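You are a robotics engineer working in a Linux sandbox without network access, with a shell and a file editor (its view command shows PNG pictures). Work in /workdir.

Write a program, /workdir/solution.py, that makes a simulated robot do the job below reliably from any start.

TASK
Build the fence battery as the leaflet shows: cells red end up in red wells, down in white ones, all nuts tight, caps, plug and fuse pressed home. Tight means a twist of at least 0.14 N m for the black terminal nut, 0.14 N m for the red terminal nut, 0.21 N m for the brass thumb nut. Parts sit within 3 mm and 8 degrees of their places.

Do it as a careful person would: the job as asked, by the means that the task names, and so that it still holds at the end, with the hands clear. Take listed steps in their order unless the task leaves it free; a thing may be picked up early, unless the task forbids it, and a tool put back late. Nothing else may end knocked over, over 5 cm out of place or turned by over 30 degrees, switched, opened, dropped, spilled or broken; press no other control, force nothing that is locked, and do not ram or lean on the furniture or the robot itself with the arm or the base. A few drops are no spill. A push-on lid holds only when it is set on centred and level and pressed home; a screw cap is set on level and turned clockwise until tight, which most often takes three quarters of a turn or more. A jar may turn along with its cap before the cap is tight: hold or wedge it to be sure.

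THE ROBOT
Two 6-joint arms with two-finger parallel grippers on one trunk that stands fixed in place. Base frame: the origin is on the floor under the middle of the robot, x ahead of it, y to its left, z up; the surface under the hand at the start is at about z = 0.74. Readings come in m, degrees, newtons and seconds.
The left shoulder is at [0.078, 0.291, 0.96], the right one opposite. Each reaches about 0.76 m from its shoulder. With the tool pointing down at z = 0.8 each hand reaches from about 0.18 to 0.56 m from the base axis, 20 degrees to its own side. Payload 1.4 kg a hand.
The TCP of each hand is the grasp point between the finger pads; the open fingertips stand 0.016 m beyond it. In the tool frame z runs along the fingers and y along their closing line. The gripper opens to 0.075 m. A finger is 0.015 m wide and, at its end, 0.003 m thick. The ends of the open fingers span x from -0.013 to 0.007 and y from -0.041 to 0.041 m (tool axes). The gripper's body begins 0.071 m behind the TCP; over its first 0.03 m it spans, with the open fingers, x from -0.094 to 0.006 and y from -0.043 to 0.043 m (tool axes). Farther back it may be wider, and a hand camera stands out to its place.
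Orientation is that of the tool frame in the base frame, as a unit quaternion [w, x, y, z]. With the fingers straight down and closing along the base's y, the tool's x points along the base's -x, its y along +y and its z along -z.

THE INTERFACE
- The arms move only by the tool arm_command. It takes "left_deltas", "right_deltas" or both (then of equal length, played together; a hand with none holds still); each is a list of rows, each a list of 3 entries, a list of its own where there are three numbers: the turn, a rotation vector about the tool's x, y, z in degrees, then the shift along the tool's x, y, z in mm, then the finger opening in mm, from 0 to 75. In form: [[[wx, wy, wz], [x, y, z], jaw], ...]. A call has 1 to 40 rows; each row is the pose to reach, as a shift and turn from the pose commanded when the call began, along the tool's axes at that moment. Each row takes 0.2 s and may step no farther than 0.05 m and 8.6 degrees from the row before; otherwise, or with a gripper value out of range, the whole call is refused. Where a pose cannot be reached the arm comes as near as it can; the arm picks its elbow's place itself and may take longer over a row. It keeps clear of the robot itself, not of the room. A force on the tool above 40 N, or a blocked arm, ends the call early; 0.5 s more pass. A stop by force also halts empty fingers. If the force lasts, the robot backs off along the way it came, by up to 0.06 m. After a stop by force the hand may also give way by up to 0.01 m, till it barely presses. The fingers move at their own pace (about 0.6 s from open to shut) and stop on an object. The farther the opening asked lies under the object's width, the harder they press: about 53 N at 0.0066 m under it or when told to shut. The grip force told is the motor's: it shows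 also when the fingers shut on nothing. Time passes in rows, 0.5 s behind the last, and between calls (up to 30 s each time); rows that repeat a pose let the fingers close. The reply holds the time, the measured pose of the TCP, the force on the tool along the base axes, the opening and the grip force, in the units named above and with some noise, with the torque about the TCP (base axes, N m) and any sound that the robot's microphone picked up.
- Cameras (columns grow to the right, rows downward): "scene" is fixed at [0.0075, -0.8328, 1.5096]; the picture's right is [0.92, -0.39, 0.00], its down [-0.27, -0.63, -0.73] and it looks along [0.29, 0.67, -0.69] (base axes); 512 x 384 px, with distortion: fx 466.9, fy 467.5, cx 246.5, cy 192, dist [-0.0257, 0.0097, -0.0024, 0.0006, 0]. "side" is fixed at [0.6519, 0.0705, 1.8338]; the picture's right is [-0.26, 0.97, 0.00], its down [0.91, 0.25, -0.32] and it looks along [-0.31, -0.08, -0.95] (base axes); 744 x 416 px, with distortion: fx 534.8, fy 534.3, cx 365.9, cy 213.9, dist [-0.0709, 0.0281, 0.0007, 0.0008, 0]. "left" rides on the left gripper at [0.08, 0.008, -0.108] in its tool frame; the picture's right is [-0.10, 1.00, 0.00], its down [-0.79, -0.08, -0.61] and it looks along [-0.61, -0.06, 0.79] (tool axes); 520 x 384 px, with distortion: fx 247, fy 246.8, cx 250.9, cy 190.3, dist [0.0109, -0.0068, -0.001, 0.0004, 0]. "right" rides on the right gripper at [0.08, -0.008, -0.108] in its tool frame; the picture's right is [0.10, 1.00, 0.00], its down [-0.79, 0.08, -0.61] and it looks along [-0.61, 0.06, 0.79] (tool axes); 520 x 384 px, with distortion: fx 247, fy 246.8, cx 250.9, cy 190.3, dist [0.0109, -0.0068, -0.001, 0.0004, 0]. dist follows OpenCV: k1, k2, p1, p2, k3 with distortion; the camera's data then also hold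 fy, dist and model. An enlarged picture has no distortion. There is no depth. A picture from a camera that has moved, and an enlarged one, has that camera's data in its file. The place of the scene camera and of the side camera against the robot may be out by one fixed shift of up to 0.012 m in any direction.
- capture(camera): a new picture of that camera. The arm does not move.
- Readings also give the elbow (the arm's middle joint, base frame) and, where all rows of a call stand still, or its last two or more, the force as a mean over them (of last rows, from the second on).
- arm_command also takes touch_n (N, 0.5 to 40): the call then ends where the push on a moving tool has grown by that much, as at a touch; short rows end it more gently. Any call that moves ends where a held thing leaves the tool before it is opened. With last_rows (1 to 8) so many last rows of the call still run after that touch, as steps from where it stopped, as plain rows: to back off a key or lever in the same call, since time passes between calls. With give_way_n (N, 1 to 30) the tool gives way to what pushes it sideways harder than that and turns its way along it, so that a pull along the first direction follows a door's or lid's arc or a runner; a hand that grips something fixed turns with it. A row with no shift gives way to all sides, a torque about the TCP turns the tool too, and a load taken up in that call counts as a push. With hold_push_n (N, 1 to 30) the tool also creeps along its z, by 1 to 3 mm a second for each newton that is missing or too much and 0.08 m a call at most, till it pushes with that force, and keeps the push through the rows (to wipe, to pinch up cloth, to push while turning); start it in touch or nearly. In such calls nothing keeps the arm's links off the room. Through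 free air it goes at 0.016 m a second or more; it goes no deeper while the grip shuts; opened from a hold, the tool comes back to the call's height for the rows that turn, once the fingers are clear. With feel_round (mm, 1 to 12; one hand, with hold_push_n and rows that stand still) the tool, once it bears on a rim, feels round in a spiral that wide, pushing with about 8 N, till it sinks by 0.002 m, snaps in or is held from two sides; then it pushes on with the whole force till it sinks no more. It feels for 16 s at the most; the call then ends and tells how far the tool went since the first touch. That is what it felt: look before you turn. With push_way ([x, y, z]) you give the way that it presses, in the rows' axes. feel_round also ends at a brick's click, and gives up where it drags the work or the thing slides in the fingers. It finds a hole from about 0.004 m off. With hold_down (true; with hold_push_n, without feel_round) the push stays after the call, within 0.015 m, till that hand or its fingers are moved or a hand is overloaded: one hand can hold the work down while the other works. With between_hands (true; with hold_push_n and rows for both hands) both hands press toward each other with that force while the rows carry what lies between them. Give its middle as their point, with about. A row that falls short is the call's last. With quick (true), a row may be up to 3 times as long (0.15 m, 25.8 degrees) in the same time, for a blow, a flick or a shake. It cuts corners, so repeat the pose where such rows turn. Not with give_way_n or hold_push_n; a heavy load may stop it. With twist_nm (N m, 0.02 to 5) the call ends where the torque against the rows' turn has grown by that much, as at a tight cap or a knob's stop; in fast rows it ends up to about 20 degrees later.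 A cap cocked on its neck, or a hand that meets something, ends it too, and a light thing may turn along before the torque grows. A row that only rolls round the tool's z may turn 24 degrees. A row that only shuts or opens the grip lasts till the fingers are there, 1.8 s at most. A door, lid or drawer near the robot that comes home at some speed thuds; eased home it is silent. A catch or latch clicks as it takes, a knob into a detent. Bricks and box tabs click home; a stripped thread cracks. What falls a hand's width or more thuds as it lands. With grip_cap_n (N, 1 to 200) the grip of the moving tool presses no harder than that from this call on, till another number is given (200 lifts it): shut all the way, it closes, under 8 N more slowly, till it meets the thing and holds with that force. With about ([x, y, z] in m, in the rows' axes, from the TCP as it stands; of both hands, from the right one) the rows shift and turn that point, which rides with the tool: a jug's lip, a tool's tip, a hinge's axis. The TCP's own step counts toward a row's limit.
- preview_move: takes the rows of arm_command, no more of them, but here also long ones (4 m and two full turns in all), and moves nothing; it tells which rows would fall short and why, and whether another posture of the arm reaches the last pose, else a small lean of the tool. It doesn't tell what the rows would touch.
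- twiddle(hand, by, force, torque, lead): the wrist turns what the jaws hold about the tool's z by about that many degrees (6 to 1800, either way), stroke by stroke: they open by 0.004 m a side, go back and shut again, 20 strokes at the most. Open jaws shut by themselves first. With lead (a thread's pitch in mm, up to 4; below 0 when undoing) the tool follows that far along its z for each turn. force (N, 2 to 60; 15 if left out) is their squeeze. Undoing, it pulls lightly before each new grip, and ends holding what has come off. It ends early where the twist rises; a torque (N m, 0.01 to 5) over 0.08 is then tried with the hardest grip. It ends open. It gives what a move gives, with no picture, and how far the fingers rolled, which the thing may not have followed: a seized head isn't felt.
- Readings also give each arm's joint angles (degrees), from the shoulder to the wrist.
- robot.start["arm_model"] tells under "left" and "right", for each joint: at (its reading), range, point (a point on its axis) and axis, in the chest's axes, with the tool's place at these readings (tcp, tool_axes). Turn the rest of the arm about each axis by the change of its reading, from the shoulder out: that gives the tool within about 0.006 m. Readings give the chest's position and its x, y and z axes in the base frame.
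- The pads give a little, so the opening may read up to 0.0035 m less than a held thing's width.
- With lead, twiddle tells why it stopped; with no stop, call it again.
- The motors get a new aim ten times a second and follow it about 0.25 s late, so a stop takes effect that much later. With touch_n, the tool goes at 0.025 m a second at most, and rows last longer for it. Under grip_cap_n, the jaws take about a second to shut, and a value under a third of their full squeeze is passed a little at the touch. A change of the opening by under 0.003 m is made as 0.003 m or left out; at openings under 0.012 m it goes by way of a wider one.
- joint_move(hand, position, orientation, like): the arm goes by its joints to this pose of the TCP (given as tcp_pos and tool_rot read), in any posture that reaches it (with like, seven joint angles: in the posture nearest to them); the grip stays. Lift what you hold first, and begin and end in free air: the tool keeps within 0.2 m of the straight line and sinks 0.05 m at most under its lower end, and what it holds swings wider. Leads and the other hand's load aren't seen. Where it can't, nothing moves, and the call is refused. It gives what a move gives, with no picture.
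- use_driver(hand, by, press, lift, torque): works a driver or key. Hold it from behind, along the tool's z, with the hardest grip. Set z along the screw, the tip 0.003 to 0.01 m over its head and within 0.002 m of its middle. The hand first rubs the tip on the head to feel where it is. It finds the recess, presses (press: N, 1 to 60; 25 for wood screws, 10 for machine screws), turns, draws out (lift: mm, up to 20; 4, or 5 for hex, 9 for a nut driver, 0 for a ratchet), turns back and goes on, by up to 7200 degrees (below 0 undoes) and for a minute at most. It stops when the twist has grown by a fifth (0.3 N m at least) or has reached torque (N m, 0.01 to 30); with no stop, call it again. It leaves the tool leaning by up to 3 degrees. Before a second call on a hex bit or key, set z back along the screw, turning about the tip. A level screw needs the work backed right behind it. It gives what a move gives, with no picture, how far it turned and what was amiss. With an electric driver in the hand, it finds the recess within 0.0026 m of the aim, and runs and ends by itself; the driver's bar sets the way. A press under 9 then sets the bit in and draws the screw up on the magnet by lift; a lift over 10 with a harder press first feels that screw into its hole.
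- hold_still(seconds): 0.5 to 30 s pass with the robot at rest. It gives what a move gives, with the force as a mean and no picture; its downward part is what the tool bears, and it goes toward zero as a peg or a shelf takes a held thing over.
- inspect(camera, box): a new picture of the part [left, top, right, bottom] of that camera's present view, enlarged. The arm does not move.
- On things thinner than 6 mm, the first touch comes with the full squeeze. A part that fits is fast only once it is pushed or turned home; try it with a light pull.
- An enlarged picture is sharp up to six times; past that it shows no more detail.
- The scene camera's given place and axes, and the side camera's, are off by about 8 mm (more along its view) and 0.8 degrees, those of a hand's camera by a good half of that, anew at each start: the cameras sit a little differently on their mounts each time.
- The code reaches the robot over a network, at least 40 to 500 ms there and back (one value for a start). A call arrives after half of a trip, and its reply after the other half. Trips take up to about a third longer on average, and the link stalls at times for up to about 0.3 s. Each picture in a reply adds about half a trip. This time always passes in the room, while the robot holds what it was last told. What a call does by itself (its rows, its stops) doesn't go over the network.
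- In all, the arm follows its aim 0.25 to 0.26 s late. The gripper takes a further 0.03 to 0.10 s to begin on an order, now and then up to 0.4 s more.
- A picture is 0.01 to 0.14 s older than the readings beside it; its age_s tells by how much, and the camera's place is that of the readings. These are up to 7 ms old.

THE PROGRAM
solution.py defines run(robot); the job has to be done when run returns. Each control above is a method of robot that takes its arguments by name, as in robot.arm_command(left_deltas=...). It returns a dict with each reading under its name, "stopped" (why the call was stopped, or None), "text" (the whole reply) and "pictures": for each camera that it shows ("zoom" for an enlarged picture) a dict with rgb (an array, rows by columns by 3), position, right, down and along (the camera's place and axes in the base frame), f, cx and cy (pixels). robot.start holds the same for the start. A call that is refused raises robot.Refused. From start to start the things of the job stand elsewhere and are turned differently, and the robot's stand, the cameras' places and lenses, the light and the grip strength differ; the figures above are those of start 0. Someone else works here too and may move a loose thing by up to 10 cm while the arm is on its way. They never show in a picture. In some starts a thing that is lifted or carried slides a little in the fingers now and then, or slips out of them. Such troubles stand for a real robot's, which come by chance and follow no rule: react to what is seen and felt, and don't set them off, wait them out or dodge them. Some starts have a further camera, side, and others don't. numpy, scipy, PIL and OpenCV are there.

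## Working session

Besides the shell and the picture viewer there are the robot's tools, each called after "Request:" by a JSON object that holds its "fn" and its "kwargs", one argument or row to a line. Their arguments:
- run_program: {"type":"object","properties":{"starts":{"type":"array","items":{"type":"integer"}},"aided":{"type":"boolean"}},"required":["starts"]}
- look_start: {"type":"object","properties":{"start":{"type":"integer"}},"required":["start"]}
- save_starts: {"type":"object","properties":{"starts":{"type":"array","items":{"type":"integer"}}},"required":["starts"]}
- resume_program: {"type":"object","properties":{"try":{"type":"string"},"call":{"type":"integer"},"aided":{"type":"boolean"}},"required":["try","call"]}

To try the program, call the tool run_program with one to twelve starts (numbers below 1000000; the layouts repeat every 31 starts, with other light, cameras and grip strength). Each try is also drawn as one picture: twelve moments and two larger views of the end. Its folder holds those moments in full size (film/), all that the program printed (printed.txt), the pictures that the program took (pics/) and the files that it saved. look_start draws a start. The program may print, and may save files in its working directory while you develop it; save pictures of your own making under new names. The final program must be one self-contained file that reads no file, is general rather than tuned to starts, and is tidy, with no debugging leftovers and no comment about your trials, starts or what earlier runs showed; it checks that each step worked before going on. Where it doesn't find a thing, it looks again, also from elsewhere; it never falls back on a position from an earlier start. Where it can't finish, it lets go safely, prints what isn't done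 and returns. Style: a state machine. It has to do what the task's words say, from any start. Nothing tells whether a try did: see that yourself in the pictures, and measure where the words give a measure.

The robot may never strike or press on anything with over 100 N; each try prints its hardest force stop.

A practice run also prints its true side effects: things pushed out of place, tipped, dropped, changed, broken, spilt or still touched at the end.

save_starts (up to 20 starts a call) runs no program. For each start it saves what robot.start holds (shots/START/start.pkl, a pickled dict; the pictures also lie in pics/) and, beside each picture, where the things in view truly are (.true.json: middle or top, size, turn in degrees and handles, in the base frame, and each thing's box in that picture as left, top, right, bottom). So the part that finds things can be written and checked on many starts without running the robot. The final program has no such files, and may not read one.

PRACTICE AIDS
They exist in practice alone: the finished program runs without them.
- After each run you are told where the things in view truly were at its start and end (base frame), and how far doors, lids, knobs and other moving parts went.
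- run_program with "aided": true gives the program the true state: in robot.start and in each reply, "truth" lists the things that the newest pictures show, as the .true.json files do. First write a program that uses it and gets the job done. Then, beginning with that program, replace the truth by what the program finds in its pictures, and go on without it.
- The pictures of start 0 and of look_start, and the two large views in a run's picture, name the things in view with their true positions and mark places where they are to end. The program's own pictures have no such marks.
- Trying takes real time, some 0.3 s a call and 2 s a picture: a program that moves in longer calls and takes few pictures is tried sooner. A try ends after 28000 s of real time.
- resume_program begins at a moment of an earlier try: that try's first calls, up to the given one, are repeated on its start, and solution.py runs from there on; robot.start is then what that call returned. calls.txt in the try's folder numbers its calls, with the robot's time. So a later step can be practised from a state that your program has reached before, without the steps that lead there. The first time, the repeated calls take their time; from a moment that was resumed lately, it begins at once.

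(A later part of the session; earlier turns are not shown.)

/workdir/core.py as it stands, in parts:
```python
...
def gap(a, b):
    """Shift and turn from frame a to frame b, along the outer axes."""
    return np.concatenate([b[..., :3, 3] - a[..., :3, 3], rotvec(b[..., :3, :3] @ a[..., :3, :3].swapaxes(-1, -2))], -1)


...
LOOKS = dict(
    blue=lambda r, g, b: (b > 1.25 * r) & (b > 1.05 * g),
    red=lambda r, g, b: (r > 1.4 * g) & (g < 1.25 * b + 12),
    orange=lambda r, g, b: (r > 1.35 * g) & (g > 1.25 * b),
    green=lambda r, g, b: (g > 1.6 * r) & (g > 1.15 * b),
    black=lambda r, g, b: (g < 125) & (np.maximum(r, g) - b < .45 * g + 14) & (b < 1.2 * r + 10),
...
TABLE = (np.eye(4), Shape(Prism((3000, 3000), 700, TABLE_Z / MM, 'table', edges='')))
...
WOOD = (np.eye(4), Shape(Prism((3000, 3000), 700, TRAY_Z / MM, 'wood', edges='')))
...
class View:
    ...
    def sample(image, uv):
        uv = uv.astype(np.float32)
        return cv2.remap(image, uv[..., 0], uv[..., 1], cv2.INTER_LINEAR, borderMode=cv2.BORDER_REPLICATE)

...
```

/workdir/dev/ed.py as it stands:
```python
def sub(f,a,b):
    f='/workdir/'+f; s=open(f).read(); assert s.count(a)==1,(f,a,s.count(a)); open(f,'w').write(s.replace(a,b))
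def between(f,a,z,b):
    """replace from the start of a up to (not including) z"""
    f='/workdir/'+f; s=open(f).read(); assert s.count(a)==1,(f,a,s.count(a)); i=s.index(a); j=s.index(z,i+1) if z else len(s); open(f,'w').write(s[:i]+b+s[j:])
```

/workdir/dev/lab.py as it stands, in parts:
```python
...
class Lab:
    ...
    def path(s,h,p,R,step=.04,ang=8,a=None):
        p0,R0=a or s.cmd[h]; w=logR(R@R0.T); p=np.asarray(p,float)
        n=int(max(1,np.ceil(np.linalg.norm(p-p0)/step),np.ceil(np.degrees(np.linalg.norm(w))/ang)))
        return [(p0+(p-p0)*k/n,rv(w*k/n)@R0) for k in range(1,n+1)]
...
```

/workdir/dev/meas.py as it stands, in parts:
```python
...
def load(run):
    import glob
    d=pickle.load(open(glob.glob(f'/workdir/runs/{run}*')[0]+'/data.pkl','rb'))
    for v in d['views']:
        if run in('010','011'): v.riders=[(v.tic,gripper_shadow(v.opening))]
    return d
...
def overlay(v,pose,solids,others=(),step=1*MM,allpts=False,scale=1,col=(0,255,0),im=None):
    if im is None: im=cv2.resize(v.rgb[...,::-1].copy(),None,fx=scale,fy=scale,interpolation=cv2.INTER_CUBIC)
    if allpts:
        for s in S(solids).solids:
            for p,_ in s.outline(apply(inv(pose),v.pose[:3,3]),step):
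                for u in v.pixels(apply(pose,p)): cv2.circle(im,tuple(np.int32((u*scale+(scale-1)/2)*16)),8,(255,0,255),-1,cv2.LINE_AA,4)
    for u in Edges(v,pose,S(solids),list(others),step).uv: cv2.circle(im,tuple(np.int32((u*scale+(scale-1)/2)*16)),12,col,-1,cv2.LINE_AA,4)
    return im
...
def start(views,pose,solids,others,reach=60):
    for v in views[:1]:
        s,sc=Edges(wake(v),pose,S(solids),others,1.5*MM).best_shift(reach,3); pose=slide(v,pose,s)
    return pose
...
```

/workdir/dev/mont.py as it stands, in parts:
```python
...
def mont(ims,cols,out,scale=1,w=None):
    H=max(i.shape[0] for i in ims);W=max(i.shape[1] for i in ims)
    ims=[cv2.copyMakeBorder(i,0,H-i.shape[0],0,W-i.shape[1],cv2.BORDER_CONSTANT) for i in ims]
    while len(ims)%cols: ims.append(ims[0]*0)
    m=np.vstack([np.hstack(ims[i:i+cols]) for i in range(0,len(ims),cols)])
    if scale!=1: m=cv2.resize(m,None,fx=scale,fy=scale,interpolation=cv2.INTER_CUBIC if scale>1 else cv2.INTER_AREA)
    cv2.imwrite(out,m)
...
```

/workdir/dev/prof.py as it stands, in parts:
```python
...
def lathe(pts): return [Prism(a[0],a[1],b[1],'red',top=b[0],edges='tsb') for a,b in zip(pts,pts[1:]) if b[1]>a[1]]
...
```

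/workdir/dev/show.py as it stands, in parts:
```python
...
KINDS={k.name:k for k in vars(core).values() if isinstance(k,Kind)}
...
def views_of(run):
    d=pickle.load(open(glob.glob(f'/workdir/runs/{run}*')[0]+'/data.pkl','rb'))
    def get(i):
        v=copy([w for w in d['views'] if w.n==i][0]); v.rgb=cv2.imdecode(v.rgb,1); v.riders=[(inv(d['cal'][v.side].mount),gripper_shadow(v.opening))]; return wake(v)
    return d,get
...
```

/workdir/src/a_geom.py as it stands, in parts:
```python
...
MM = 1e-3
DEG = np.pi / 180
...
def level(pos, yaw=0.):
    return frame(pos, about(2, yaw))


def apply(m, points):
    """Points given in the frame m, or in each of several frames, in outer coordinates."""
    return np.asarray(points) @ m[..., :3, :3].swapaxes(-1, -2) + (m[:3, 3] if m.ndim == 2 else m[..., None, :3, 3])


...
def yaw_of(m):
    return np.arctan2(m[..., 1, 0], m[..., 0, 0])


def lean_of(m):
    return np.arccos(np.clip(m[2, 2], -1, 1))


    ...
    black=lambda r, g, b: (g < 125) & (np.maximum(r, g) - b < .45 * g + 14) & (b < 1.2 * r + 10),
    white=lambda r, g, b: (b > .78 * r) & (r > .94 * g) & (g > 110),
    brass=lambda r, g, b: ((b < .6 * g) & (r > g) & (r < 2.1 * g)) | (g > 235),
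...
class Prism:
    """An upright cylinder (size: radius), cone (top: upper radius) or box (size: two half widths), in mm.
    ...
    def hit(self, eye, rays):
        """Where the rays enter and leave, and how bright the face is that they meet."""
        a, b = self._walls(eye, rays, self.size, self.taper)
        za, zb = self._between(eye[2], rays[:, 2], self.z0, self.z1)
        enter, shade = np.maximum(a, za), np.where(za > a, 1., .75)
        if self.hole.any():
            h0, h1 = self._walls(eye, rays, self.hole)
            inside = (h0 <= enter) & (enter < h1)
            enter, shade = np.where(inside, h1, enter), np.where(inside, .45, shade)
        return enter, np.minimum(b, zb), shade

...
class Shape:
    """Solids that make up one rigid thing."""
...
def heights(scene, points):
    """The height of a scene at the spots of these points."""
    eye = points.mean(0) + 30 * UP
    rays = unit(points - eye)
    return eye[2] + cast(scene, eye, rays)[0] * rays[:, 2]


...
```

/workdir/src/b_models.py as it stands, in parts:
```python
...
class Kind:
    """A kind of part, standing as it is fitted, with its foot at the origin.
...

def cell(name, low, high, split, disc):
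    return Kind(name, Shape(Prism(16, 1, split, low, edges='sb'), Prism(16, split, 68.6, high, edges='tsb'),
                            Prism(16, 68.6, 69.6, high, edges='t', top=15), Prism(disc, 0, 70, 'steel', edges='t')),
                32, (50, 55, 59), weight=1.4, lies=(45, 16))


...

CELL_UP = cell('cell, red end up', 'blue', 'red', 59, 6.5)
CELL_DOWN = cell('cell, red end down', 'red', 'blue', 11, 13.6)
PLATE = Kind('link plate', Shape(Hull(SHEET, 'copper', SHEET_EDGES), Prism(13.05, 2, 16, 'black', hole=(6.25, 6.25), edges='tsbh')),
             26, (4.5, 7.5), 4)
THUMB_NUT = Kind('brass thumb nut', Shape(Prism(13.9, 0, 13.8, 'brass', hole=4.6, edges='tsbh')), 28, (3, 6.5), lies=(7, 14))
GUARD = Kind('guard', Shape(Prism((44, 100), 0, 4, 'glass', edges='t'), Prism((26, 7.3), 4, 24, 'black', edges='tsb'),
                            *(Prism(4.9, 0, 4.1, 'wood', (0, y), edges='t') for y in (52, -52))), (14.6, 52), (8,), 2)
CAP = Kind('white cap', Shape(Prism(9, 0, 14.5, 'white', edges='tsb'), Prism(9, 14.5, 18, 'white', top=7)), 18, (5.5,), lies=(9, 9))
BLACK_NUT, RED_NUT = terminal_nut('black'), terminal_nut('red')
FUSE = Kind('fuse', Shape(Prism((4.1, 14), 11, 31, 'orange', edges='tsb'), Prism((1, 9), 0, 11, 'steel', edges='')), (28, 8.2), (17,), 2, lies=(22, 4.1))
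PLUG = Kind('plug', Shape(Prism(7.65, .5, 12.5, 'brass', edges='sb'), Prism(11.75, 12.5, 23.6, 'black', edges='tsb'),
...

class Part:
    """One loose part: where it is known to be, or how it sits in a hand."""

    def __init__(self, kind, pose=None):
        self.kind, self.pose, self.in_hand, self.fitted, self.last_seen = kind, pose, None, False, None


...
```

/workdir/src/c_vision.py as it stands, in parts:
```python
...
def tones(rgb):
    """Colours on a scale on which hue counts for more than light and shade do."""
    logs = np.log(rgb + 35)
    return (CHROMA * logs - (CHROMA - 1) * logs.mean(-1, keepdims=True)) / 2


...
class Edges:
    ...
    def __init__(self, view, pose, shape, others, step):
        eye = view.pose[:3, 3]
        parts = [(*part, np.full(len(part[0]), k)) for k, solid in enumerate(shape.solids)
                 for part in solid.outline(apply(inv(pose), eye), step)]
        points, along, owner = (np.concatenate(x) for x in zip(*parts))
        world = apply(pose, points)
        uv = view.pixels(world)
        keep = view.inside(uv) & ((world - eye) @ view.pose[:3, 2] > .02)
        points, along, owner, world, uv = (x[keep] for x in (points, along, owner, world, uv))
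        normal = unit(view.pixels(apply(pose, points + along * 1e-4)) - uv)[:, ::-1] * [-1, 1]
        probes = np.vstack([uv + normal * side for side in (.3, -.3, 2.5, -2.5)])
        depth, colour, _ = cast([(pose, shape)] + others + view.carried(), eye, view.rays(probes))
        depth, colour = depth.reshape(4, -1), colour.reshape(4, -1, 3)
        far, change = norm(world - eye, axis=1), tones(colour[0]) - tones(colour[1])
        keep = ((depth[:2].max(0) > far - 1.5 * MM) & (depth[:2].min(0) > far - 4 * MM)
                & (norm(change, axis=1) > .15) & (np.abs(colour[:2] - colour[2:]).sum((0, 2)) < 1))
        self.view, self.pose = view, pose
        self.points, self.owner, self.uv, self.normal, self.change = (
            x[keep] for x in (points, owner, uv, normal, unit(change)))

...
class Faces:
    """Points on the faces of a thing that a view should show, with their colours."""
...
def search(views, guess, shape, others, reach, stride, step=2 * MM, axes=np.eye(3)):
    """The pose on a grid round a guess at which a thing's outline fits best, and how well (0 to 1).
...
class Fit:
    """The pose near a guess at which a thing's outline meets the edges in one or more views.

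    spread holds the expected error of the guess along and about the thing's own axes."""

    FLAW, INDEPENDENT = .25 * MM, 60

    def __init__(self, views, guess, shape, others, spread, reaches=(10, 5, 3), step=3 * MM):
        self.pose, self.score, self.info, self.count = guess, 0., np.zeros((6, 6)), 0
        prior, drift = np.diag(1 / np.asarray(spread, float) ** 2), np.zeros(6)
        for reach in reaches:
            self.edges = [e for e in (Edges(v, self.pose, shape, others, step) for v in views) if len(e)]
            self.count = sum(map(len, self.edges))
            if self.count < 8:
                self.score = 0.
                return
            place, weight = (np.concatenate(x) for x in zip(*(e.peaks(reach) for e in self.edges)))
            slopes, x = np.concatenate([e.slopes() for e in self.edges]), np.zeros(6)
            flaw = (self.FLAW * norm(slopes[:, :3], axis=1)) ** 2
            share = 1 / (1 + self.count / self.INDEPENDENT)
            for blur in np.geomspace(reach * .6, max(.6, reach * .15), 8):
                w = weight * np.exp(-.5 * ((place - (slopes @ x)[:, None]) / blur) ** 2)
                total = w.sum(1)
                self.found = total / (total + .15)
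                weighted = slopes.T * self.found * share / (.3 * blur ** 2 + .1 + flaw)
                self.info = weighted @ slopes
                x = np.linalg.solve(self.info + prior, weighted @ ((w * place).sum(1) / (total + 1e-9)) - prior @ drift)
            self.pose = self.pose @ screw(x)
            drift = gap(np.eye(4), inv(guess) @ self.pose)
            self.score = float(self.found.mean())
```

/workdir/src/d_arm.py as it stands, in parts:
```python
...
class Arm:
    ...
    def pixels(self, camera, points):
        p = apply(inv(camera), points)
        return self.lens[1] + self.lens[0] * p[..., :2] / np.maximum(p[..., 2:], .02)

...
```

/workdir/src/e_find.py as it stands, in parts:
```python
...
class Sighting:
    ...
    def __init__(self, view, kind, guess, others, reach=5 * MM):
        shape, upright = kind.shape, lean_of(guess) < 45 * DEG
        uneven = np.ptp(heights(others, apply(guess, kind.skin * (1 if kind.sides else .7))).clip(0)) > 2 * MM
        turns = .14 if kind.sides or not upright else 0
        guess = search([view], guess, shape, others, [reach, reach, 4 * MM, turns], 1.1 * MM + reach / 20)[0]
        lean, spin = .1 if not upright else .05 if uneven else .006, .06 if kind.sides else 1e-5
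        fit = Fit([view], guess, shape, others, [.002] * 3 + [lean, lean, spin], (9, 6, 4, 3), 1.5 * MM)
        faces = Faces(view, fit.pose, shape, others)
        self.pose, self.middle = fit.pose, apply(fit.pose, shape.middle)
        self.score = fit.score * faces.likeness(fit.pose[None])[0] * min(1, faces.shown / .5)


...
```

```bash
cd /workdir && cat dev/rec.py dev/x.py dev/show.py dev/ed.py solution.py build.py dev/t_find.py dev/p1.py
```

```text
"""dev wrapper: logs views, fits and calls"""
import sys,pickle,time,os,glob,traceback; sys.path[:0]=['/workdir','/workdir/dev']
import core; from core import *
np.set_printoptions(precision=1,suppress=True,linewidth=200)
LOG=open('log.txt','w'); VIEWS=[]; CALLS=[]; G={'t':0,'b':None}
def log(*a): print(*a,file=LOG,flush=True)
def v6(x): return np.r_[x[:3]*1000,x[3:]/DEG]
START=int(os.getcwd().split('start')[-1].split('_')[0]) if 'start' in os.getcwd() else 0
def wrapm(cls,name):
    def deco(g):
        f=getattr(cls,name); setattr(cls,name,lambda s,*a,**k:g(f,s,*a,**k))
    return deco
@wrapm(Arm,'look')
def _(f,s,*a,**k):
    v=f(s,*a,**k); v.n=len(VIEWS); v.side=s.side; v.opening=s.opening; v.tag=sys._getframe(2).f_code.co_name; v.drawn=[]; v.rid=v.riders
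    for w in VIEWS[-60:-59]: w.smooth=w.tones=None
    VIEWS.append(v); return v
@wrapm(Arm,'send')
def _(f,s,aims,jaw=None,**k):
    ok=f(s,aims,jaw,**k); r=s.reply; G['t']=r['time']
    CALLS.append(dict(side=s.side,n=len(aims),aim=np.array(aims[-1]),goal=s.goal,sag=s.droop,q=s.q,F=s.force,T=np.array(r[s.side+'_ft_torque']),t=r['time'],ok=ok,tool=s.tool(),opening=s.opening))
    return ok
@wrapm(Bench,'learn_from')
def _(f,s,arm,view,fit):
    T=view.tool; f(s,arm,view,fit); log('  learn',view.n,arm.side,'score %.2f n %d'%(fit.score,fit.count),v6(gap(T,s.holder@inv(fit.pose)@T)))
@wrapm(Fit,'__init__')
def _(f,s,views,guess,shape,others,*a,**k):
    f(s,views,guess,shape,others,*a,**k); G['fit']=s
    if len(views)==1 and hasattr(views[0],'drawn'): views[0].drawn.append((s.pose,NAMES.get(id(shape),shape),s.score))
@wrapm(Sighting,'__init__')
def _(f,s,view,kind,guess,*a,**k):
    f(s,view,kind,guess,*a,**k); s.fit=G['fit'].score
    if getattr(view,'tag','') not in('survey','calibrate','find_tray'): log('  sight',view.n,'%.2f (fit %.2f)'%(s.score,s.fit),v6(gap(guess,s.pose)))
@wrapm(Arm,'find_fingers')
def _(f,s):
    ok=f(s); log('  fingers',s.side,'%.2f'%G['fit'].score,v6(gap(s.given_mount,s.mount))); return ok
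@wrapm(Bench,'see_holder')
def _(f,s,arm,near,*a):
    m=f(s,arm,near,*a); log('  holder',VIEWS[-1].n,'%.2f n%d'%(G['fit'].score,G['fit'].count),v6(gap(near,m@near))); return m
@wrapm(Bench,'locate')
def _(f,s,views,kinds):
    t=time.process_time(); f(s,views,kinds)
    for p in s.parts:
        if p.kind in kinds and not p.fitted: log('  part',p.kind.name,None if p.pose is None else ((inv(s.holder)@p.pose)[:3,3]*1000,'lean %.0f'%(lean_of(p.pose)/DEG)))
    log('  locate cpu %.1f'%(time.process_time()-t))
@wrapm(Carry,'__init__')
def _(f,s,b,part,m):
    f(s,b,part,m); take=part.pose@m.grip; put=m.target@m.grip; H=lambda T:np.arctan2(-T[0,1],T[1,1])/DEG
    log('  plan',part.kind.name,m.arm.side,'final' if m.final else 'via','cost %.1f tilt %.0f open %d rel %d head %.0f>%.0f sweep %.0f hold %.1f'%(m.cost,np.arccos(-take[2,2])/DEG,m.open_to,m.release_to,H(take),H(put),m.sweep/DEG,apply(m.grip,FINGERTIP)[2]*1000))
@wrapm(Carry,'measure')
def _(f,s):
    old=s.part.in_hand; r=f(s); log('  inhand',VIEWS[-1].n,'%.2f n%d'%(G['fit'].score,G['fit'].count),v6(gap(old,s.part.in_hand)),'y %.1f'%(s.part.in_hand[1,3]*1000),'open %.1f'%s.arm.opening); return r
@wrapm(Carry,'aim')
def _(f,s):
    r=f(s); log('  AIM',v6(r),'F',s.arm.force); return r
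@wrapm(Carry,'glide')
def _(f,s,goal,*a,**k):
    f(s,goal,*a,**k); log('  glide',v6(gap(goal,s.arm.tool())),'F',s.arm.force)
@wrapm(Carry,'shut')
def _(f,s,*a,**k):
    t=s.arm.tool()
    try: f(s,*a,**k)
    finally: log('  shut %.1f %.0fN'%(s.arm.opening,s.arm.reply[s.arm.side+'_gripper_force']),v6(gap(t,s.arm.tool())))
KINDS={k.name:k for k in vars(core).values() if isinstance(k,Kind)}
NAMES={id(k.shape):n for n,k in KINDS.items()}; NAMES.update({id(v):n for n,v in vars(core).items() if isinstance(v,Shape)})
def dump(b,name='data.pkl',**extra):
    vs=[copy(v) for v in VIEWS]
    for v in vs: v.smooth=v.tones=None; v.rgb=cv2.imencode('.png',v.rgb)[1]; v.riders=v.rid=None
    pickle.dump(dict(views=vs,holder=b.holder,calls=CALLS,cal={a.side:a.calibration for a in(b.left,b.right)},**extra),open(name,'wb'))
class Counted:
    def __init__(s,robot,n=0): s.r=robot; s.n=n; s.start=robot.start; s.Refused=robot.Refused
    def __getattr__(s,k):
        f=getattr(s.r,k)
        def g(**kw):
            s.n+=1; r=f(**kw)
            if k not in('inspect','capture'):
                extra=[l for l in r['text'].split('\n') if not l.startswith(('left','right','time','chest'))]
                if extra or r['stopped']: log('    !',s.n,r['time'],r['stopped'],extra)
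            return r
        return g
class P(pickle.Pickler):
    def persistent_id(s,o):
        if isinstance(o,Kind): return ('k',o.name)
        if isinstance(o,Shape) and id(o) in NAMES: return ('s',NAMES[id(o)])
        if isinstance(o,Step): return ('t',[i for i,x in enumerate(STEPS) if x is o][0])
        if isinstance(o,Counted): return ('r',0)
def save(job):
    b=job.bench; r=b.left.robot; st,ref=job.state,job.refused; job.state=st.__name__; job.refused=None
    for a in(b.left,b.right): a.reply={k:v for k,v in a.reply.items() if k!='pictures'}
    P(open('ck_%d.pkl'%r.n,'wb')).dump(job); job.state,job.refused=st,ref
def shape_of(n): return KINDS[n].shape if n in KINDS else getattr(core,n)
def restore(robot,run,n):
    r=Counted(robot,n)
    class U(pickle.Unpickler):
        def persistent_load(s,p): return {'k':KINDS.get,'s':shape_of,'t':lambda i:STEPS[i],'r':lambda i:r}[p[0]](p[1])
    job=U(open(glob.glob(f'/workdir/runs/{run}*')[0]+'/ck_%d.pkl'%n,'rb')).load(); job.refused=robot.Refused; job.state=getattr(job,job.state); return job
def drive(job,until=None):
    """Job.run with logs and checkpoints"""
    try:
        while job.state:
            log('==',job.state.__name__,job.todo[0].kind.name if job.todo else '','call',job.bench.left.robot.n,'t %.0f cpu %.0f'%(G['t'],time.process_time())); save(job)
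            if until and until(job): break
            try: job.state=job.state()
            except (Trouble,job.refused) as e:
                log('TROUBLE',e); print('Trouble',e); job.troubles+=1; job.state=job.recover
    except Exception: log(traceback.format_exc()); print('CRASH',traceback.format_exc()[-300:])
    finally: dump(job.bench)
from rec import *
def stroke(c,angle,push,twist=None,step=7*DEG):
    arm=c.arm; nut=level(c.held()[:3,3]); start=arm.tool()
    n=int(np.ceil(abs(angle)/step)); poses=nut@level([0,0,0],-np.arange(1,n+1)/n*angle)@inv(nut)@start
    q,spare=arm.solve(poses); arm.goal=arm.q.copy()
    arm.follow(list(q),push=push,**({'twist_nm':twist} if twist else {}))
    log('  stroke',v6(gap(poses[-1],arm.tool())),'turned %.0f'%(-wrap(yaw_of(arm.tool())-yaw_of(start))/DEG),'T',np.array(arm.reply[arm.side+'_ft_torque'])*100,'F',arm.force,'spare %.0f'%(spare.min()/DEG))
    return start
def rel(c,tag=''):
    c.target=c.bench.see_holder(c.arm,c.move.target)@c.move.target; c.arm.look(c.kind.shape.around(c.held(),.008)); g=gap(c.target,c.held()); log('  REL',tag,v6(g),'F',c.arm.force); return g
def feel(c,push,wide,rows=2):
    arm=c.arm; t=arm.tool(); way=arm.chain.forward(arm.aim)[0][:3,:3].T@(arm.calibration.base()[:3,:3].T@-UP); t0=arm.reply['time']
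    arm.send([arm.aim]*rows,hold_push_n=push,feel_round=wide,push_way=way.tolist()); log('  feel',v6(gap(t,arm.tool())),'F',arm.force,'%.1fs'%(arm.reply['time']-t0))
    arm.aim=arm.q.copy(); arm.goal=arm.q.copy()
def seek(c,mouth,radius,push,n=24,turns=2,size=2.9):
    arm=c.arm; k=np.arange(n)/(n-1); a=2*np.pi*turns*k; r=radius*np.sqrt(k)
    q=arm.solve(c.tool_for(moved(mouth,np.c_[r*np.cos(a),r*np.sin(a),0*a-3*MM])))[0]
    arm.shake(list(q),push=push,size=size)
def back(c,angle,jaw,step=8*DEG):
    arm=c.arm; nut=c.held(); ih=c.part.in_hand; nut=level([*c.target[:2,3],nut[2,3]],yaw_of(nut)); c.let_go(jaw); arm.load=None
    n=int(np.ceil(angle/step)); poses=nut@level([0,0,0],np.arange(1,n+1)/n*angle)@inv(ih)
    arm.follow(list(arm.solve(poses)[0])); log('  back',v6(gap(poses[-1],arm.tool())),arm.force)
    arm.settle(poses[-1],2*MM,2); t=arm.tool(); c.part.pose=None; c.part.in_hand=ih; arm.load=c.part
    log('  settled',v6(gap(poses[-1],t)))
"""show.py RUN idx cols scale [plain] : views of data.pkl with the fitted outlines"""
import sys,glob,pickle; sys.path[:0]=['/workdir/dev','/workdir']
import core; from meas import *
KINDS={k.name:k for k in vars(core).values() if isinstance(k,Kind)}
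def shape_of(n): return n if not isinstance(n,str) else KINDS[n].shape if n in KINDS else getattr(core,n)
def views_of(run):
    d=pickle.load(open(glob.glob(f'/workdir/runs/{run}*')[0]+'/data.pkl','rb'))
    def get(i):
        v=copy([w for w in d['views'] if w.n==i][0]); v.rgb=cv2.imdecode(v.rgb,1); v.riders=[(inv(d['cal'][v.side].mount),gripper_shadow(v.opening))]; return wake(v)
    return d,get
if __name__=='__main__':
    d,get=views_of(sys.argv[1]); ims=[]
    for i in eval('np.r_['+sys.argv[2]+']'):
        v=get(i); im=v.rgb[...,::-1].copy()
        if len(sys.argv)<6:
            for pose,shape,sc in v.drawn: im=overlay(v,pose,shape_of(shape),[],im=im,step=2*MM)
        cv2.putText(im,'%d %s'%(i,v.tag),(3,18),0,.6,(0,255,255),2); ims.append(im)
    mont(ims,int(sys.argv[3]),'/workdir/v/a.png',float(sys.argv[4]))
def sub(f,a,b):
    f='/workdir/'+f; s=open(f).read(); assert s.count(a)==1,(f,a,s.count(a)); open(f,'w').write(s.replace(a,b))
def between(f,a,z,b):
    """replace from the start of a up to (not including) z"""
    f='/workdir/'+f; s=open(f).read(); assert s.count(a)==1,(f,a,s.count(a)); i=s.index(a); j=s.index(z,i+1) if z else len(s); open(f,'w').write(s[:i]+b+s[j:])
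import sys; sys.path[:0]=['/workdir/dev']
from x import *
def run(robot):
    job=Job(Counted(robot)); drive(job,lambda j:j.state.__name__=='choose'); b=job.bench
    try:
        for kind in {3:(THUMB_NUT,CAP,PLATE,GUARD),8:(BLACK_NUT,PLUG,FUSE,CELL_UP,CELL_DOWN)}[START]:
            arm=b.right if START==3 else b.left; core.TILTS=np.array([40,45])*DEG; log('#####',kind.name)
            part=[p for p in b.parts if p.kind is kind][0]
            m=Move(Pickup(arm,b.relief(arm,part),kind,part.pose),part.pose[None],.02); m.final=False
            if m.cost==np.inf: log('no'); continue
            c=Carry(b,part,m); c.approach(); c.target=part.pose; c.grasp(); here=arm.tool_at(arm.goal)
            spot=b.holder@frame([.03,arm.sign*.17,.26])
            for dy in (0,.05):
                b.travel(arm,frame(spot[:3,3]+[0,arm.sign*dy,0],pointing(0,-15*DEG))) ; v=arm.look(kind.shape.around(c.held(),.004)); v.tag='profile'; v.drawn.append((v.tool@part.in_hand,kind.name,0)); log('PROFILE',v.n)
            c.bring(.03); c.set_down(); c.let_go(m.release_to); c.withdraw(); c.sight(.006)
    finally: dump(b)
import glob
open('/workdir/core.py','w').write(''.join(open(f).read() for f in sorted(glob.glob('/workdir/src/*.py'))).rstrip()+'\n')
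import sys; sys.path[:0]=['/workdir','/workdir/dev']
from core import *; import pickle
from mont import mont
ims=[]
for s in range(0,31):
    st=pickle.load(open(f'/workdir/shots/{s}/start.pkl','rb'))
    v=View(st['pictures']['right']);r,g,b=v.smooth.transpose(2,0,1)
    m=(b<.5*g)&(g>.72*r)&(g<1.1*r)&(r>70)
    im=v.rgb[...,::-1].copy();im[m]=(255,0,255);ims.append(im[:250])
mont(ims[:30],5,'/workdir/v/a.png',.7)
from meas import *
import json,glob,time
class R: pass
def bench(n):
    r=R(); r.start=pickle.load(open(f'/workdir/shots/{n}/start.pkl','rb')); b=Bench(r); tr={}
    for f in glob.glob(f'/workdir/shots/{n}/pics/*.true.json'):
        t=json.load(open(f)); t=t if isinstance(t,list) else t['things']
        for x in t: tr[x['name'],tuple(x['centre'])]=x
    tr=list(tr.values()); N=lambda s:[t for t in tr if s in t['name']]; P=lambda t,h:level([*t['centre'][:2],t['centre'][2]-h/2],(t['yaw']+90)*DEG)
    b.holder=P(N('holder')[0],.132); c=N('lithium'); L=level([*np.mean([t['centre'][:2] for t in c],0),.74],wrap((c[0]['yaw']+90)*DEG,np.pi))@frame([-.088,0,0]); b.fixtures=[(L,LEFT_TRAY)]
    b.parts=[Part(CELL_UP if apply(inv(L),t['centre'])[0]>.09 else CELL_DOWN,P(t,.07)) for t in c]
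    for name,k in(('plate',PLATE),('guard',GUARD),('black t',BLACK_NUT),('red t',RED_NUT),('brass',THUMB_NUT),('cap',CAP)): b.parts+=[Part(k,P(t,k.height)) for t in N(name)]
    b.parts+=[Part(FUSE,L@frame([-.03,-.031,.0113])),Part(PLUG,L@frame([-.03,-.093,.0103]))]
    return b
if __name__=='__main__':
  for n in range(31):
    b=bench(n); out=[]; t0=time.time()
    def best(G):
        o=''
        for a,g in G:
            i=np.unravel_index(g.cost.argmin(),g.cost.shape); o+='%s%4.1f/%2d '%(a.side[0],g.cost.min(),i[1]*5) if np.isfinite(g.cost.min()) else a.side[0]+'  --    '
        return o
    for col,kind in(('red',CELL_UP),('white',CELL_DOWN)):
        for at,c in WELLS:
            if c!=col: continue
            seat=b.holder@frame(np.r_[at,14]*MM); G=[(a,Grips(a,b.relief(a),kind,seat,.03,(3,5))) for a in(b.left,b.right)]; out.append('%4.1f'%min(g.cost.min() for a,g in G)+min(G,key=lambda x:x[1].cost.min())[0].side[0]); b.parts.append(Part(kind,seat))
    out.append('|')
    for p in b.parts[:-8]:
        G=[(a,Grips(a,b.relief(a,p),p.kind,p.pose,.02 if p.kind.height<.05 else .03,(5,7,10))) for a in(b.left,b.right)]; out.append('%4.1f'%min(g.cost.min() for a,g in G)+min(G,key=lambda x:x[1].cost.min())[0].side[0])
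    print('%2d'%n,' '.join(out),'%.0fs'%(time.time()-t0))
```

```bash
cd /workdir && cp -r src bak/025 && cat > /tmp/e1.py <<'EOF'
import sys; sys.path[:0]=['/workdir/dev']
from ed import *
sub('src/a_geom.py',"enter, shade = np.maximum(a, za), np.where(za > a, 1., .75)","enter, shade = np.maximum(a, za), np.where((za > a) | (self.taper < -.9 and self.z1 - self.z0 > 1.5 * MM), 1., .75)")
sub('src/a_geom.py',"(r > .94 * g) & (g > 110)","(r > .94 * g) & (g > 80)")
between('src/b_models.py',"def cell(name","SHEET = ",'''def lathe(colour, *profile, hole=0):
    """The solids of a turned part, from pairs of radius and height."""
    return [Prism(r0, z0, z1, colour, hole=hole, top=r1, edges='ts' + 'b' * (z0 == profile[0][1]) + 'h' * (hole > 0))
            for (r0, z0), (r1, z1) in zip(profile, profile[1:])]


def cell(name, low, high, split, disc):
    return Kind(name, Shape(Prism(16, .9, split, low, edges='sb'), *lathe(high, (16, split), (16, 68.5), (15, 69.5)),
                            Prism(disc, 0, 70, 'steel', edges='t')), 32, (50, 55, 59), weight=1.4, lies=(45, 16))


def terminal_nut(colour):
    return Kind(colour + ' terminal nut', Shape(*lathe(colour, (13.5, .4), (13.5, 14.5), (12.55, 19.1), (8.9, 21.25))),
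                27, (3.5, 7.5), lies=(9, 13.5))


''')
sub('src/b_models.py',"'blue', 'red', 59, 6.5)","'blue', 'red', 57.9, 6.9)")
sub('src/b_models.py',"'red', 'blue', 11, 13.6)","'red', 'blue', 11.2, 13.9)")
sub('src/b_models.py',"Shape(Prism(13.9, 0, 13.8, 'brass', hole=4.6, edges='tsbh'))","Shape(*lathe('brass', (14, .3), (14, 13.75), hole=4.8))")
sub('src/b_models.py',"Shape(Prism(9, 0, 14.5, 'white', edges='tsb'), Prism(9, 14.5, 18, 'white', top=7))","Shape(*lathe('white', (9, 0), (9, 14.8), (6, 17.9)))")
between('src/b_models.py',"FUSE = Kind(","\n\nclass Part",'''FUSE = Kind('fuse', Shape(Prism((4.1, 14), 12, 32, 'orange', edges='tsb'), *(Prism((.4, 3.8), 0, 12, 'steel', (0, y), edges='') for y in (6.7, -6.7))),
            (28, 8.2), (17,), 2, lies=(22, 4.1))
PLUG = Kind('plug', Shape(*lathe('brass', (6.8, 0), (8, 1.4), (8, 12.5)), *lathe('black', (12, 12.5), (12, 23.9)),
                          *lathe('green', (11, 23.9), (9.95, 28.7), (7.05, 33.3), (2, 34.6))), 24, (15.5,), lies=(18, 12))
''')
between('src/c_vision.py',"        depth, colour = depth.reshape(4, -1)","        self.view, self.pose = view, pose\n",'''        depth, colour = depth.reshape(4, -1), tones(colour.reshape(4, -1, 3))
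        far, change = norm(world - eye, axis=1), colour[0] - colour[1]
        keep = ((depth[:2].max(0) > far - 1.5 * MM) & (depth[:2].min(0) > far - 4 * MM)
                & (norm(change, axis=1) > np.maximum(.15, 2 * norm(colour[:2] - colour[2:], axis=2).max(0))))
''')
between('src/c_vision.py',"    spread holds the expected","        for reach in reaches:",'''    spread holds the expected error of the guess along and about the given axes, else the thing's own."""

    FLAW, INDEPENDENT = .25 * MM, 60

    def __init__(self, views, guess, shape, others, spread, reaches=(10, 5, 3), step=3 * MM, axes=None):
        self.pose, self.score, self.info, self.count = guess, 0., np.zeros((6, 6)), 0
        scale = np.kron(np.eye(2), np.eye(3) if axes is None else guess[:3, :3].T @ axes) / spread
        prior, drift = scale @ scale.T, np.zeros(6)
''')
between('src/e_find.py',"        shape, upright = kind.shape","        faces = Faces(view, fit.pose",'''        shape, upright = kind.shape, lean_of(guess) < 45 * DEG
        turns, spin = .14 if kind.sides or not upright else 0, .06 if kind.sides else 1e-5
        trials = [(guess, .05 if upright else .1)]
        if upright:
            uneven = np.ptp(heights(others, apply(guess, kind.skin * (1 if kind.sides else .7))).clip(0)) > 2 * MM
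            trials = [(level(guess[:3, 3], yaw_of(guess)), .006)] + trials * bool(uneven)
        fits = [Fit([view], search([view], pose, shape, others, [reach, reach, 4 * MM, turns], 1.1 * MM + reach / 20)[0], shape, others,
                    [.002] * 3 + [lean, lean, spin], (9, 6, 4, 3), 1.5 * MM) for pose, lean in trials]
        fit = plainest(*fits)
''')
open('/workdir/src/c_vision.py','a').write('''

def plainest(*fits):
    """The first of some fits, unless a later one is clearly better."""
    return max(fits, key=lambda fit: fit.score + .07 * (fit is fits[0]))
''')
EOF
python3 /tmp/e1.py && python3 build.py && python3 -c "
import pickle,numpy as np
s=pickle.load(open('shots/3/start.pkl','rb')); print(s['arm_model']['left']['range'])"; sed -n 1,80p dev/meas.py; tail -30 runs/025_start8/log.txt
```

```text
[[-148.0, 173.0], [-88.0, 118.0], [0.0, 0.0], [2.0, 175.0], [-88.0, 88.0], [2.0, 178.0], [-118.0, 118.0]]
"""multi-view measurement of a model: per solid (radius/half widths, top radius, z0, z1, hole)"""
import sys,pickle,copy; sys.path[:0]=['/workdir','/workdir/dev']
from core import *
from mont import mont
np.set_printoptions(precision=2,suppress=True,linewidth=200)
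CUR=[]
S=lambda s:s if isinstance(s,Shape) else Shape(*s)
def load(run):
    import glob
    d=pickle.load(open(glob.glob(f'/workdir/runs/{run}*')[0]+'/data.pkl','rb'))
    for v in d['views']:
        if run in('010','011'): v.riders=[(v.tic,gripper_shadow(v.opening))]
    return d
def wake(v):
    if v.smooth is None: v.smooth=cv2.GaussianBlur(v.rgb.astype(np.float32),(0,0),.8)
    v.tones=tones(v.smooth)
    return v
def overlay(v,pose,solids,others=(),step=1*MM,allpts=False,scale=1,col=(0,255,0),im=None):
    if im is None: im=cv2.resize(v.rgb[...,::-1].copy(),None,fx=scale,fy=scale,interpolation=cv2.INTER_CUBIC)
    if allpts:
        for s in S(solids).solids:
            for p,_ in s.outline(apply(inv(pose),v.pose[:3,3]),step):
                for u in v.pixels(apply(pose,p)): cv2.circle(im,tuple(np.int32((u*scale+(scale-1)/2)*16)),8,(255,0,255),-1,cv2.LINE_AA,4)
    for u in Edges(v,pose,S(solids),list(others),step).uv: cv2.circle(im,tuple(np.int32((u*scale+(scale-1)/2)*16)),12,col,-1,cv2.LINE_AA,4)
    return im
def measure(views,pose,make,p0,free,others,spread,reaches=(14,8,5,4,3,3),step=1*MM,cam=(.4*MM,.08*DEG),ps=1.):
    """make(**p)->solids; free: names"""
    p=dict(p0); views=[copy.copy(wake(v)) for v in views]; n=len(views); nf=len(free)
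    tot=np.zeros(6+nf+6*n); sp=np.r_[spread,[ps]*nf,np.tile([cam[0]]*3+[cam[1]]*3,n)]
    for reach in reaches:
        J=[];PL=[];WT=[]
        for i,v in enumerate(views):
            global CUR; CUR[:]=[v]; solids=make(**p)
            e=Edges(v,pose,S(solids),others,step)
            if not len(e): continue
            j=np.zeros((len(e),len(tot))); j[:,:6]=e.slopes(); eye=apply(inv(pose),v.pose[:3,3])
            base=np.concatenate([q for s in solids for q,_ in s.outline(eye,step)])
            idx=np.array([np.abs(base-q).sum(1).argmin() for q in e.points])
            for k,name in enumerate(free):
                for h in(1e-3,-1e-3):
                    b2=np.concatenate([q for s in make(**{**p,name:p[name]+h}) for q,_ in s.outline(eye,step)])
                    if len(b2)==len(base): break
                else: continue
                j[:,6+k]=((v.pixels(apply(pose,b2[idx]))-e.uv)*e.normal).sum(1)/h
            for k,x in enumerate(np.eye(6)*1e-5):
                v2=copy.copy(v); v2.pose=v.pose@screw(x); j[:,6+nf+6*i+k]=((v2.pixels(apply(pose,e.points))-e.uv)*e.normal).sum(1)/1e-5
            pl,wt=e.peaks(reach); J.append(j);PL.append(pl);WT.append(wt)
        J,PL,WT=map(np.concatenate,(J,PL,WT)); x=np.zeros(len(tot)); prior=np.diag(1/sp**2)
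        for blur in np.geomspace(reach*.6,max(.6,reach*.15),8):
            w=WT*np.exp(-.5*((PL-(J@x)[:,None])/blur)**2); t=w.sum(1); f=t/(t+.15); W=J.T*f/(blur**2+.3); H=W@J+prior
            x=np.linalg.solve(H,W@((w*PL).sum(1)/(t+1e-9))-prior@tot)
        tot+=x; pose=pose@screw(x[:6])
        for k,name in enumerate(free): p[name]+=x[6+k]
        for i,v in enumerate(views): v.pose=v.pose@screw(x[6+nf+6*i:12+nf+6*i])
    sd=np.sqrt(np.diag(np.linalg.inv(H)))[6:6+nf]
    print('score %.2f'%f.mean(),' '.join('%s=%.2f(%.2f)'%(k,p[k],s) for k,s in zip(free,sd)),'pos',pose[:3,3]*1000,'lean %.1f'%(lean_of(pose)/DEG))
    return p,pose,views
def start(views,pose,solids,others,reach=60):
    for v in views[:1]:
        s,sc=Edges(wake(v),pose,S(solids),others,1.5*MM).best_shift(reach,3); pose=slide(v,pose,s)
    return pose
WOOD=(np.eye(4),Shape(Prism((3000,3000),700,749,'wood',edges='')))

def ortho(views,pose,xs,ys,px=.0005):
    Y,X=np.meshgrid(np.arange(ys[1],ys[0],-px),np.arange(xs[1],xs[0],-px)); P=apply(pose,np.stack([X,Y,0*X],-1))
    out=np.zeros(X.shape+(3,),np.uint8); best=np.zeros(X.shape)
    for v in views:
        uv=v.pixels(P).astype(np.float32); w=unit(v.pose[:3,3]-P)[...,2]*v.inside(uv); m=w>best; best[m]=w[m]
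        out[m]=cv2.remap(v.rgb[...,::-1],uv[...,0],uv[...,1],cv2.INTER_LINEAR)[m]
    return out
def grid(im,xs,ys,px=.0005,g=.02):
    o=im.copy()
    for x in np.arange(np.ceil(xs[0]/g)*g,xs[1],g): r=int(round((xs[1]-x)/px)); cv2.line(o,(0,r),(5000,r),(255,0,0),1); cv2.putText(im,'%d'%round(x*1000),(0,r),0,.4,(0,0,255),1)
    for y in np.arange(np.ceil(ys[0]/g)*g,ys[1],g): c=int(round((ys[1]-y)/px)); cv2.line(o,(c,0),(c,5000),(255,0,0),1); cv2.putText(im,'%d'%round(y*1000),(c,12),0,.4,(0,0,255),1)
    return cv2.addWeighted(im,.8,o,.2,0)
def truth_world(d):
    th=[t for t in d['truth'] if t['name']=='cell holder'][0]
    return d['holder']@inv(level([*th['centre'][:2],.74],(th['yaw']+90)*DEG))
  glide [ 0.2 -0.5  0.3 -0.1 -0.3 -0. ] F [ 0.1 -1.  -1.5]
  sight 71 0.27 (fit 0.48) [ 0.9  0.9  0.5 -0.2  0.1  0.6]
##### cell, red end up
  plan cell, red end up left via cost 0.6 tilt 40 open 52 rel 46 head 0>0 sweep 0 hold 56.4
  sight 72 0.56 (fit 0.59) [ 2.7  1.1  0.5 -0.2 -0.1 -0. ]
  glide [-0.7  1.   0.7 -0.1 -0.1  0.2] F [-1.7  0.  -0.9]
  sight 73 0.27 (fit 0.55) [ 0.8  1.2  0.1 -0.1 -0.2 -0. ]
  shut 31.0 58N [-0.3 -0.9  0.1  0.   0.1 -0.1]
  glide [ 1.1 -0.6 -1.7 -0.1 -0.1  0.2] F [ 2.8 -0.7 -2.1]
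  inhand 74 0.58 n173 [-0.7 -0.2 -0.5  0.2 -2.9 -0.1] y -0.2 open 31.0
PROFILE 75
PROFILE 76
  inhand 77 0.65 n159 [ 1.  -0.  -0.3 -0.1  2.7  0.1] y -0.2 open 31.0
  glide [-0.3  0.1  2.5 -0.3 -0.2 -0.1] F [-1.1  1.3 -0.6]
  glide [-0.7 -0.  -2.8 -0.   0.2  0.1] F [-1.9  0.  -1.4]
  sight 78 0.44 (fit 0.57) [ 0.7  0.2 -0.4 -0.   0.1  0. ]
##### cell, red end down
  plan cell, red end down left via cost 0.7 tilt 39 open 52 rel 46 head 10>10 sweep 0 hold 56.4
  sight 79 0.65 (fit 0.68) [-8.4 -3.   4.1  2.   0.1 -0. ]
  glide [ 1.6 -0.4  3.1 -0.2 -0.4  0.1] F [-1.2  0.1  0. ]
  sight 80 0.68 (fit 0.70) [-0.2  0.2  0.2 -0.2 -0.   0. ]
  shut 30.7 58N [ 0.2  0.4  0.  -0.  -0.   0.1]
  glide [ 0.2 -0.5 -2.4 -0.   0.1 -0.1] F [ 1.2 -1.  -2.2]
  inhand 81 0.76 n209 [-0.4  0.3 -0.2 -0.3 -0.9  0.3] y 0.3 open 30.7
PROFILE 82
PROFILE 83
  inhand 84 0.72 n207 [-0.1 -0.   0.4  0.  -0.1  0. ] y 0.3 open 30.7
  glide [ 2.8 -0.7 13.4 -0.  -1.2 -0.2] F [-1.8 -0.3  3.9]
  glide [-0.3  0.1 -2.9 -0.  -0.   0.1] F [-1.1  0.2  0. ]
  sight 85 0.01 (fit 0.02) [-1.8  3.5 -3.4 -0.  -0.  -0. ]
```

```bash
cd /workdir && cat > dev/t_fit.py <<'EOF'
from show import *
for run in sys.argv[1:]:
    d,get=views_of(run)
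    for w in d['views']:
        if w.tag not in('sight','measure'): continue
        v=get(w.n); pose,name,sc=v.drawn[-1]
        if name not in KINDS: continue
        k=KINDS[name]; others=[TABLE,WOOD] 
        f=Fit([v],pose,k.shape,others,[.0015]*3+[.02,.02,.04 if k.sides else 1e-5],(6,4,3),1.2*MM); F=Faces(v,f.pose,k.shape,others)
        per={n:round(float(LOOKS[n](*v.sample(v.smooth,v.pixels(apply(f.pose,F.points[F.paint==n]))[None])[0].T).mean()),2) for n in set(F.paint)}
        print(w.n,w.tag,name[:14],'%.2f > %.2f n%d'%(sc,f.score,f.count),'shown %.2f'%F.shown,per,(gap(pose,f.pose)[:3]*1000).round(1))
EOF
cd dev && python3 t_fit.py 025_start3 025_start8
```

```text
51 sight brass thumb nu 0.44 > 0.42 n116 shown 0.96 {'brass': 0.92} [ 0.3  0.  -0.1]
52 sight brass thumb nu 0.44 > 0.36 n115 shown 0.97 {'brass': 0.99} [0.4 0.  0. ]
53 measure brass thumb nu 0.44 > 0.41 n122 shown 0.99 {'brass': 0.98} [-0.6 -0.2  0.3]
56 measure brass thumb nu 0.33 > 0.34 n121 shown 0.98 {'brass': 0.97} [-0.1 -0.1  0.2]
57 sight brass thumb nu 0.36 > 0.36 n115 shown 0.98 {'brass': 0.99} [ 0.5  0.  -0.2]
58 sight white cap 0.46 > 0.80 n72 shown 1.00 {'white': 0.82} [-0.7  0.   0.1]
59 sight white cap 0.33 > 0.60 n69 shown 0.98 {'white': 0.91} [-0.7  0.   0.6]
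51 sight black terminal 0.51 > 0.67 n104 shown 1.00 {'black': 0.93} [-1.3 -0.5  1.1]
52 sight black terminal 0.47 > 0.47 n103 shown 1.00 {'black': 0.93} [-1.6 -0.6  0.5]
53 measure black terminal 0.35 > 0.23 n65 shown 0.99 {'black': 0.98} [-0.3  0.  -0.1]
56 measure black terminal 0.26 > 0.24 n65 shown 0.99 {'black': 0.98} [-0.3  0.1 -0. ]
57 sight black terminal 0.43 > 0.58 n105 shown 1.00 {'black': 0.92} [-1.3 -0.5  1.1]
58 sight plug 0.42 > 0.44 n164 shown 1.00 {'brass': 0.96, 'black': 1.0, 'green': 0.9} [ 0.9 -0.8 -0.8]
59 sight plug 0.47 > 0.39 n171 shown 1.00 {'brass': 0.93, 'black': 0.98, 'green': 0.8} [ 1.1 -0.7 -0.4]
60 measure plug 0.35 > 0.48 n135 shown 0.98 {'brass': 0.83, 'black': 1.0, 'green': 0.86} [ 0.4 -0.6 -0.1]
63 measure plug 0.27 > 0.47 n131 shown 0.99 {'brass': 0.83, 'black': 1.0, 'green': 0.9} [-0.3 -0.2  0.1]
64 sight plug 0.42 > 0.42 n158 shown 1.00 {'brass': 1.0, 'black': 0.98, 'green': 0.93} [ 1.1 -0.9 -0.7]
65 sight fuse 0.55 > 0.53 n113 shown 1.00 {'steel': 0.0, 'orange': 0.99} [-0.5  0.  -0.7]
66 sight fuse 0.62 > 0.60 n113 shown 1.00 {'steel': 0.0, 'orange': 0.97} [-0.1  0.  -0.9]
67 measure fuse 0.77 > 0.78 n81 shown 0.99 {'steel': 0.03, 'orange': 0.99} [-0.1  0.  -1. ]
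70 measure fuse 0.65 > 0.21 n78 shown 0.99 {'steel': 0.0, 'orange': 0.91} [ 0.2 -0.   0.1]
71 sight fuse 0.48 > 0.50 n114 shown 1.00 {'steel': 0.0, 'orange': 0.98} [ 0.2 -0.  -1. ]
72 sight cell, red end  0.59 > 0.56 n297 shown 1.00 {'steel': 1.0, 'blue': 0.39, 'red': 1.0} [ 0.5 -0.3 -0. ]
73 sight cell, red end  0.55 > 0.37 n296 shown 1.00 {'blue': 0.71, 'red': 0.97} [ 0.1 -0.1  0. ]
74 measure cell, red end  0.58 > 0.56 n226 shown 0.99 {'blue': 0.78, 'red': 1.0} [-0.   0.1 -0.2]
77 measure cell, red end  0.65 > 0.59 n235 shown 0.98 {'blue': 0.58, 'red': 1.0} [0.1 0.  0. ]
78 sight cell, red end  0.57 > 0.52 n297 shown 1.00 {'steel': 0.83, 'blue': 0.47, 'red': 0.98} [ 0.3  0.  -0. ]
79 sight cell, red end  0.68 > 0.47 n270 shown 1.00 {'steel': 1.0, 'blue': 0.96, 'red': 0.13} [-0.6 -0.2  0.1]
80 sight cell, red end  0.70 > 0.51 n261 shown 1.00 {'steel': 1.0, 'blue': 0.98, 'red': 0.24} [-0.3 -0.1  0.1]
81 measure cell, red end  0.76 > 0.70 n222 shown 0.99 {'steel': 1.0, 'blue': 0.99, 'red': 1.0} [-0.3 -0.   0.4]
84 measure cell, red end  0.72 > 0.64 n222 shown 1.00 {'steel': 1.0, 'blue': 0.98, 'red': 1.0} [0.1 0.  0.3]
85 sight cell, red end  0.02 > 0.10 n278 shown 1.00 {'steel': 0.47, 'blue': 0.6, 'red': 0.0} [ 0.1 -0.9  0.2]
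```

```bash
cd /workdir/dev && cat > t_ov.py <<'EOF'
from show import *
ims=[]
for a in sys.argv[2:]:
    run,idx=a.split(':'); d,get=views_of(run)
    for i in eval('np.r_['+idx+']'):
        v=get(i); pose,name,sc=v.drawn[-1]; k=KINDS[name]; others=[TABLE,WOOD]
        f=Fit([v],pose,k.shape,others,[.0015]*3+[.02,.02,.04 if k.sides else 1e-5],(10,6,4,3),1.2*MM)
        im=overlay(v,f.pose,k.shape,others,step=1.5*MM); cv2.putText(im,'%d %.2f'%(i,f.score),(3,18),0,.6,(0,255,255),2); ims.append(im)
mont(ims,3,'/workdir/v/a.png',float(sys.argv[1]))
EOF
python3 t_ov.py .9 025_start3:51,53,56 025_start8:53,68,70
```

```text
(no output)
```

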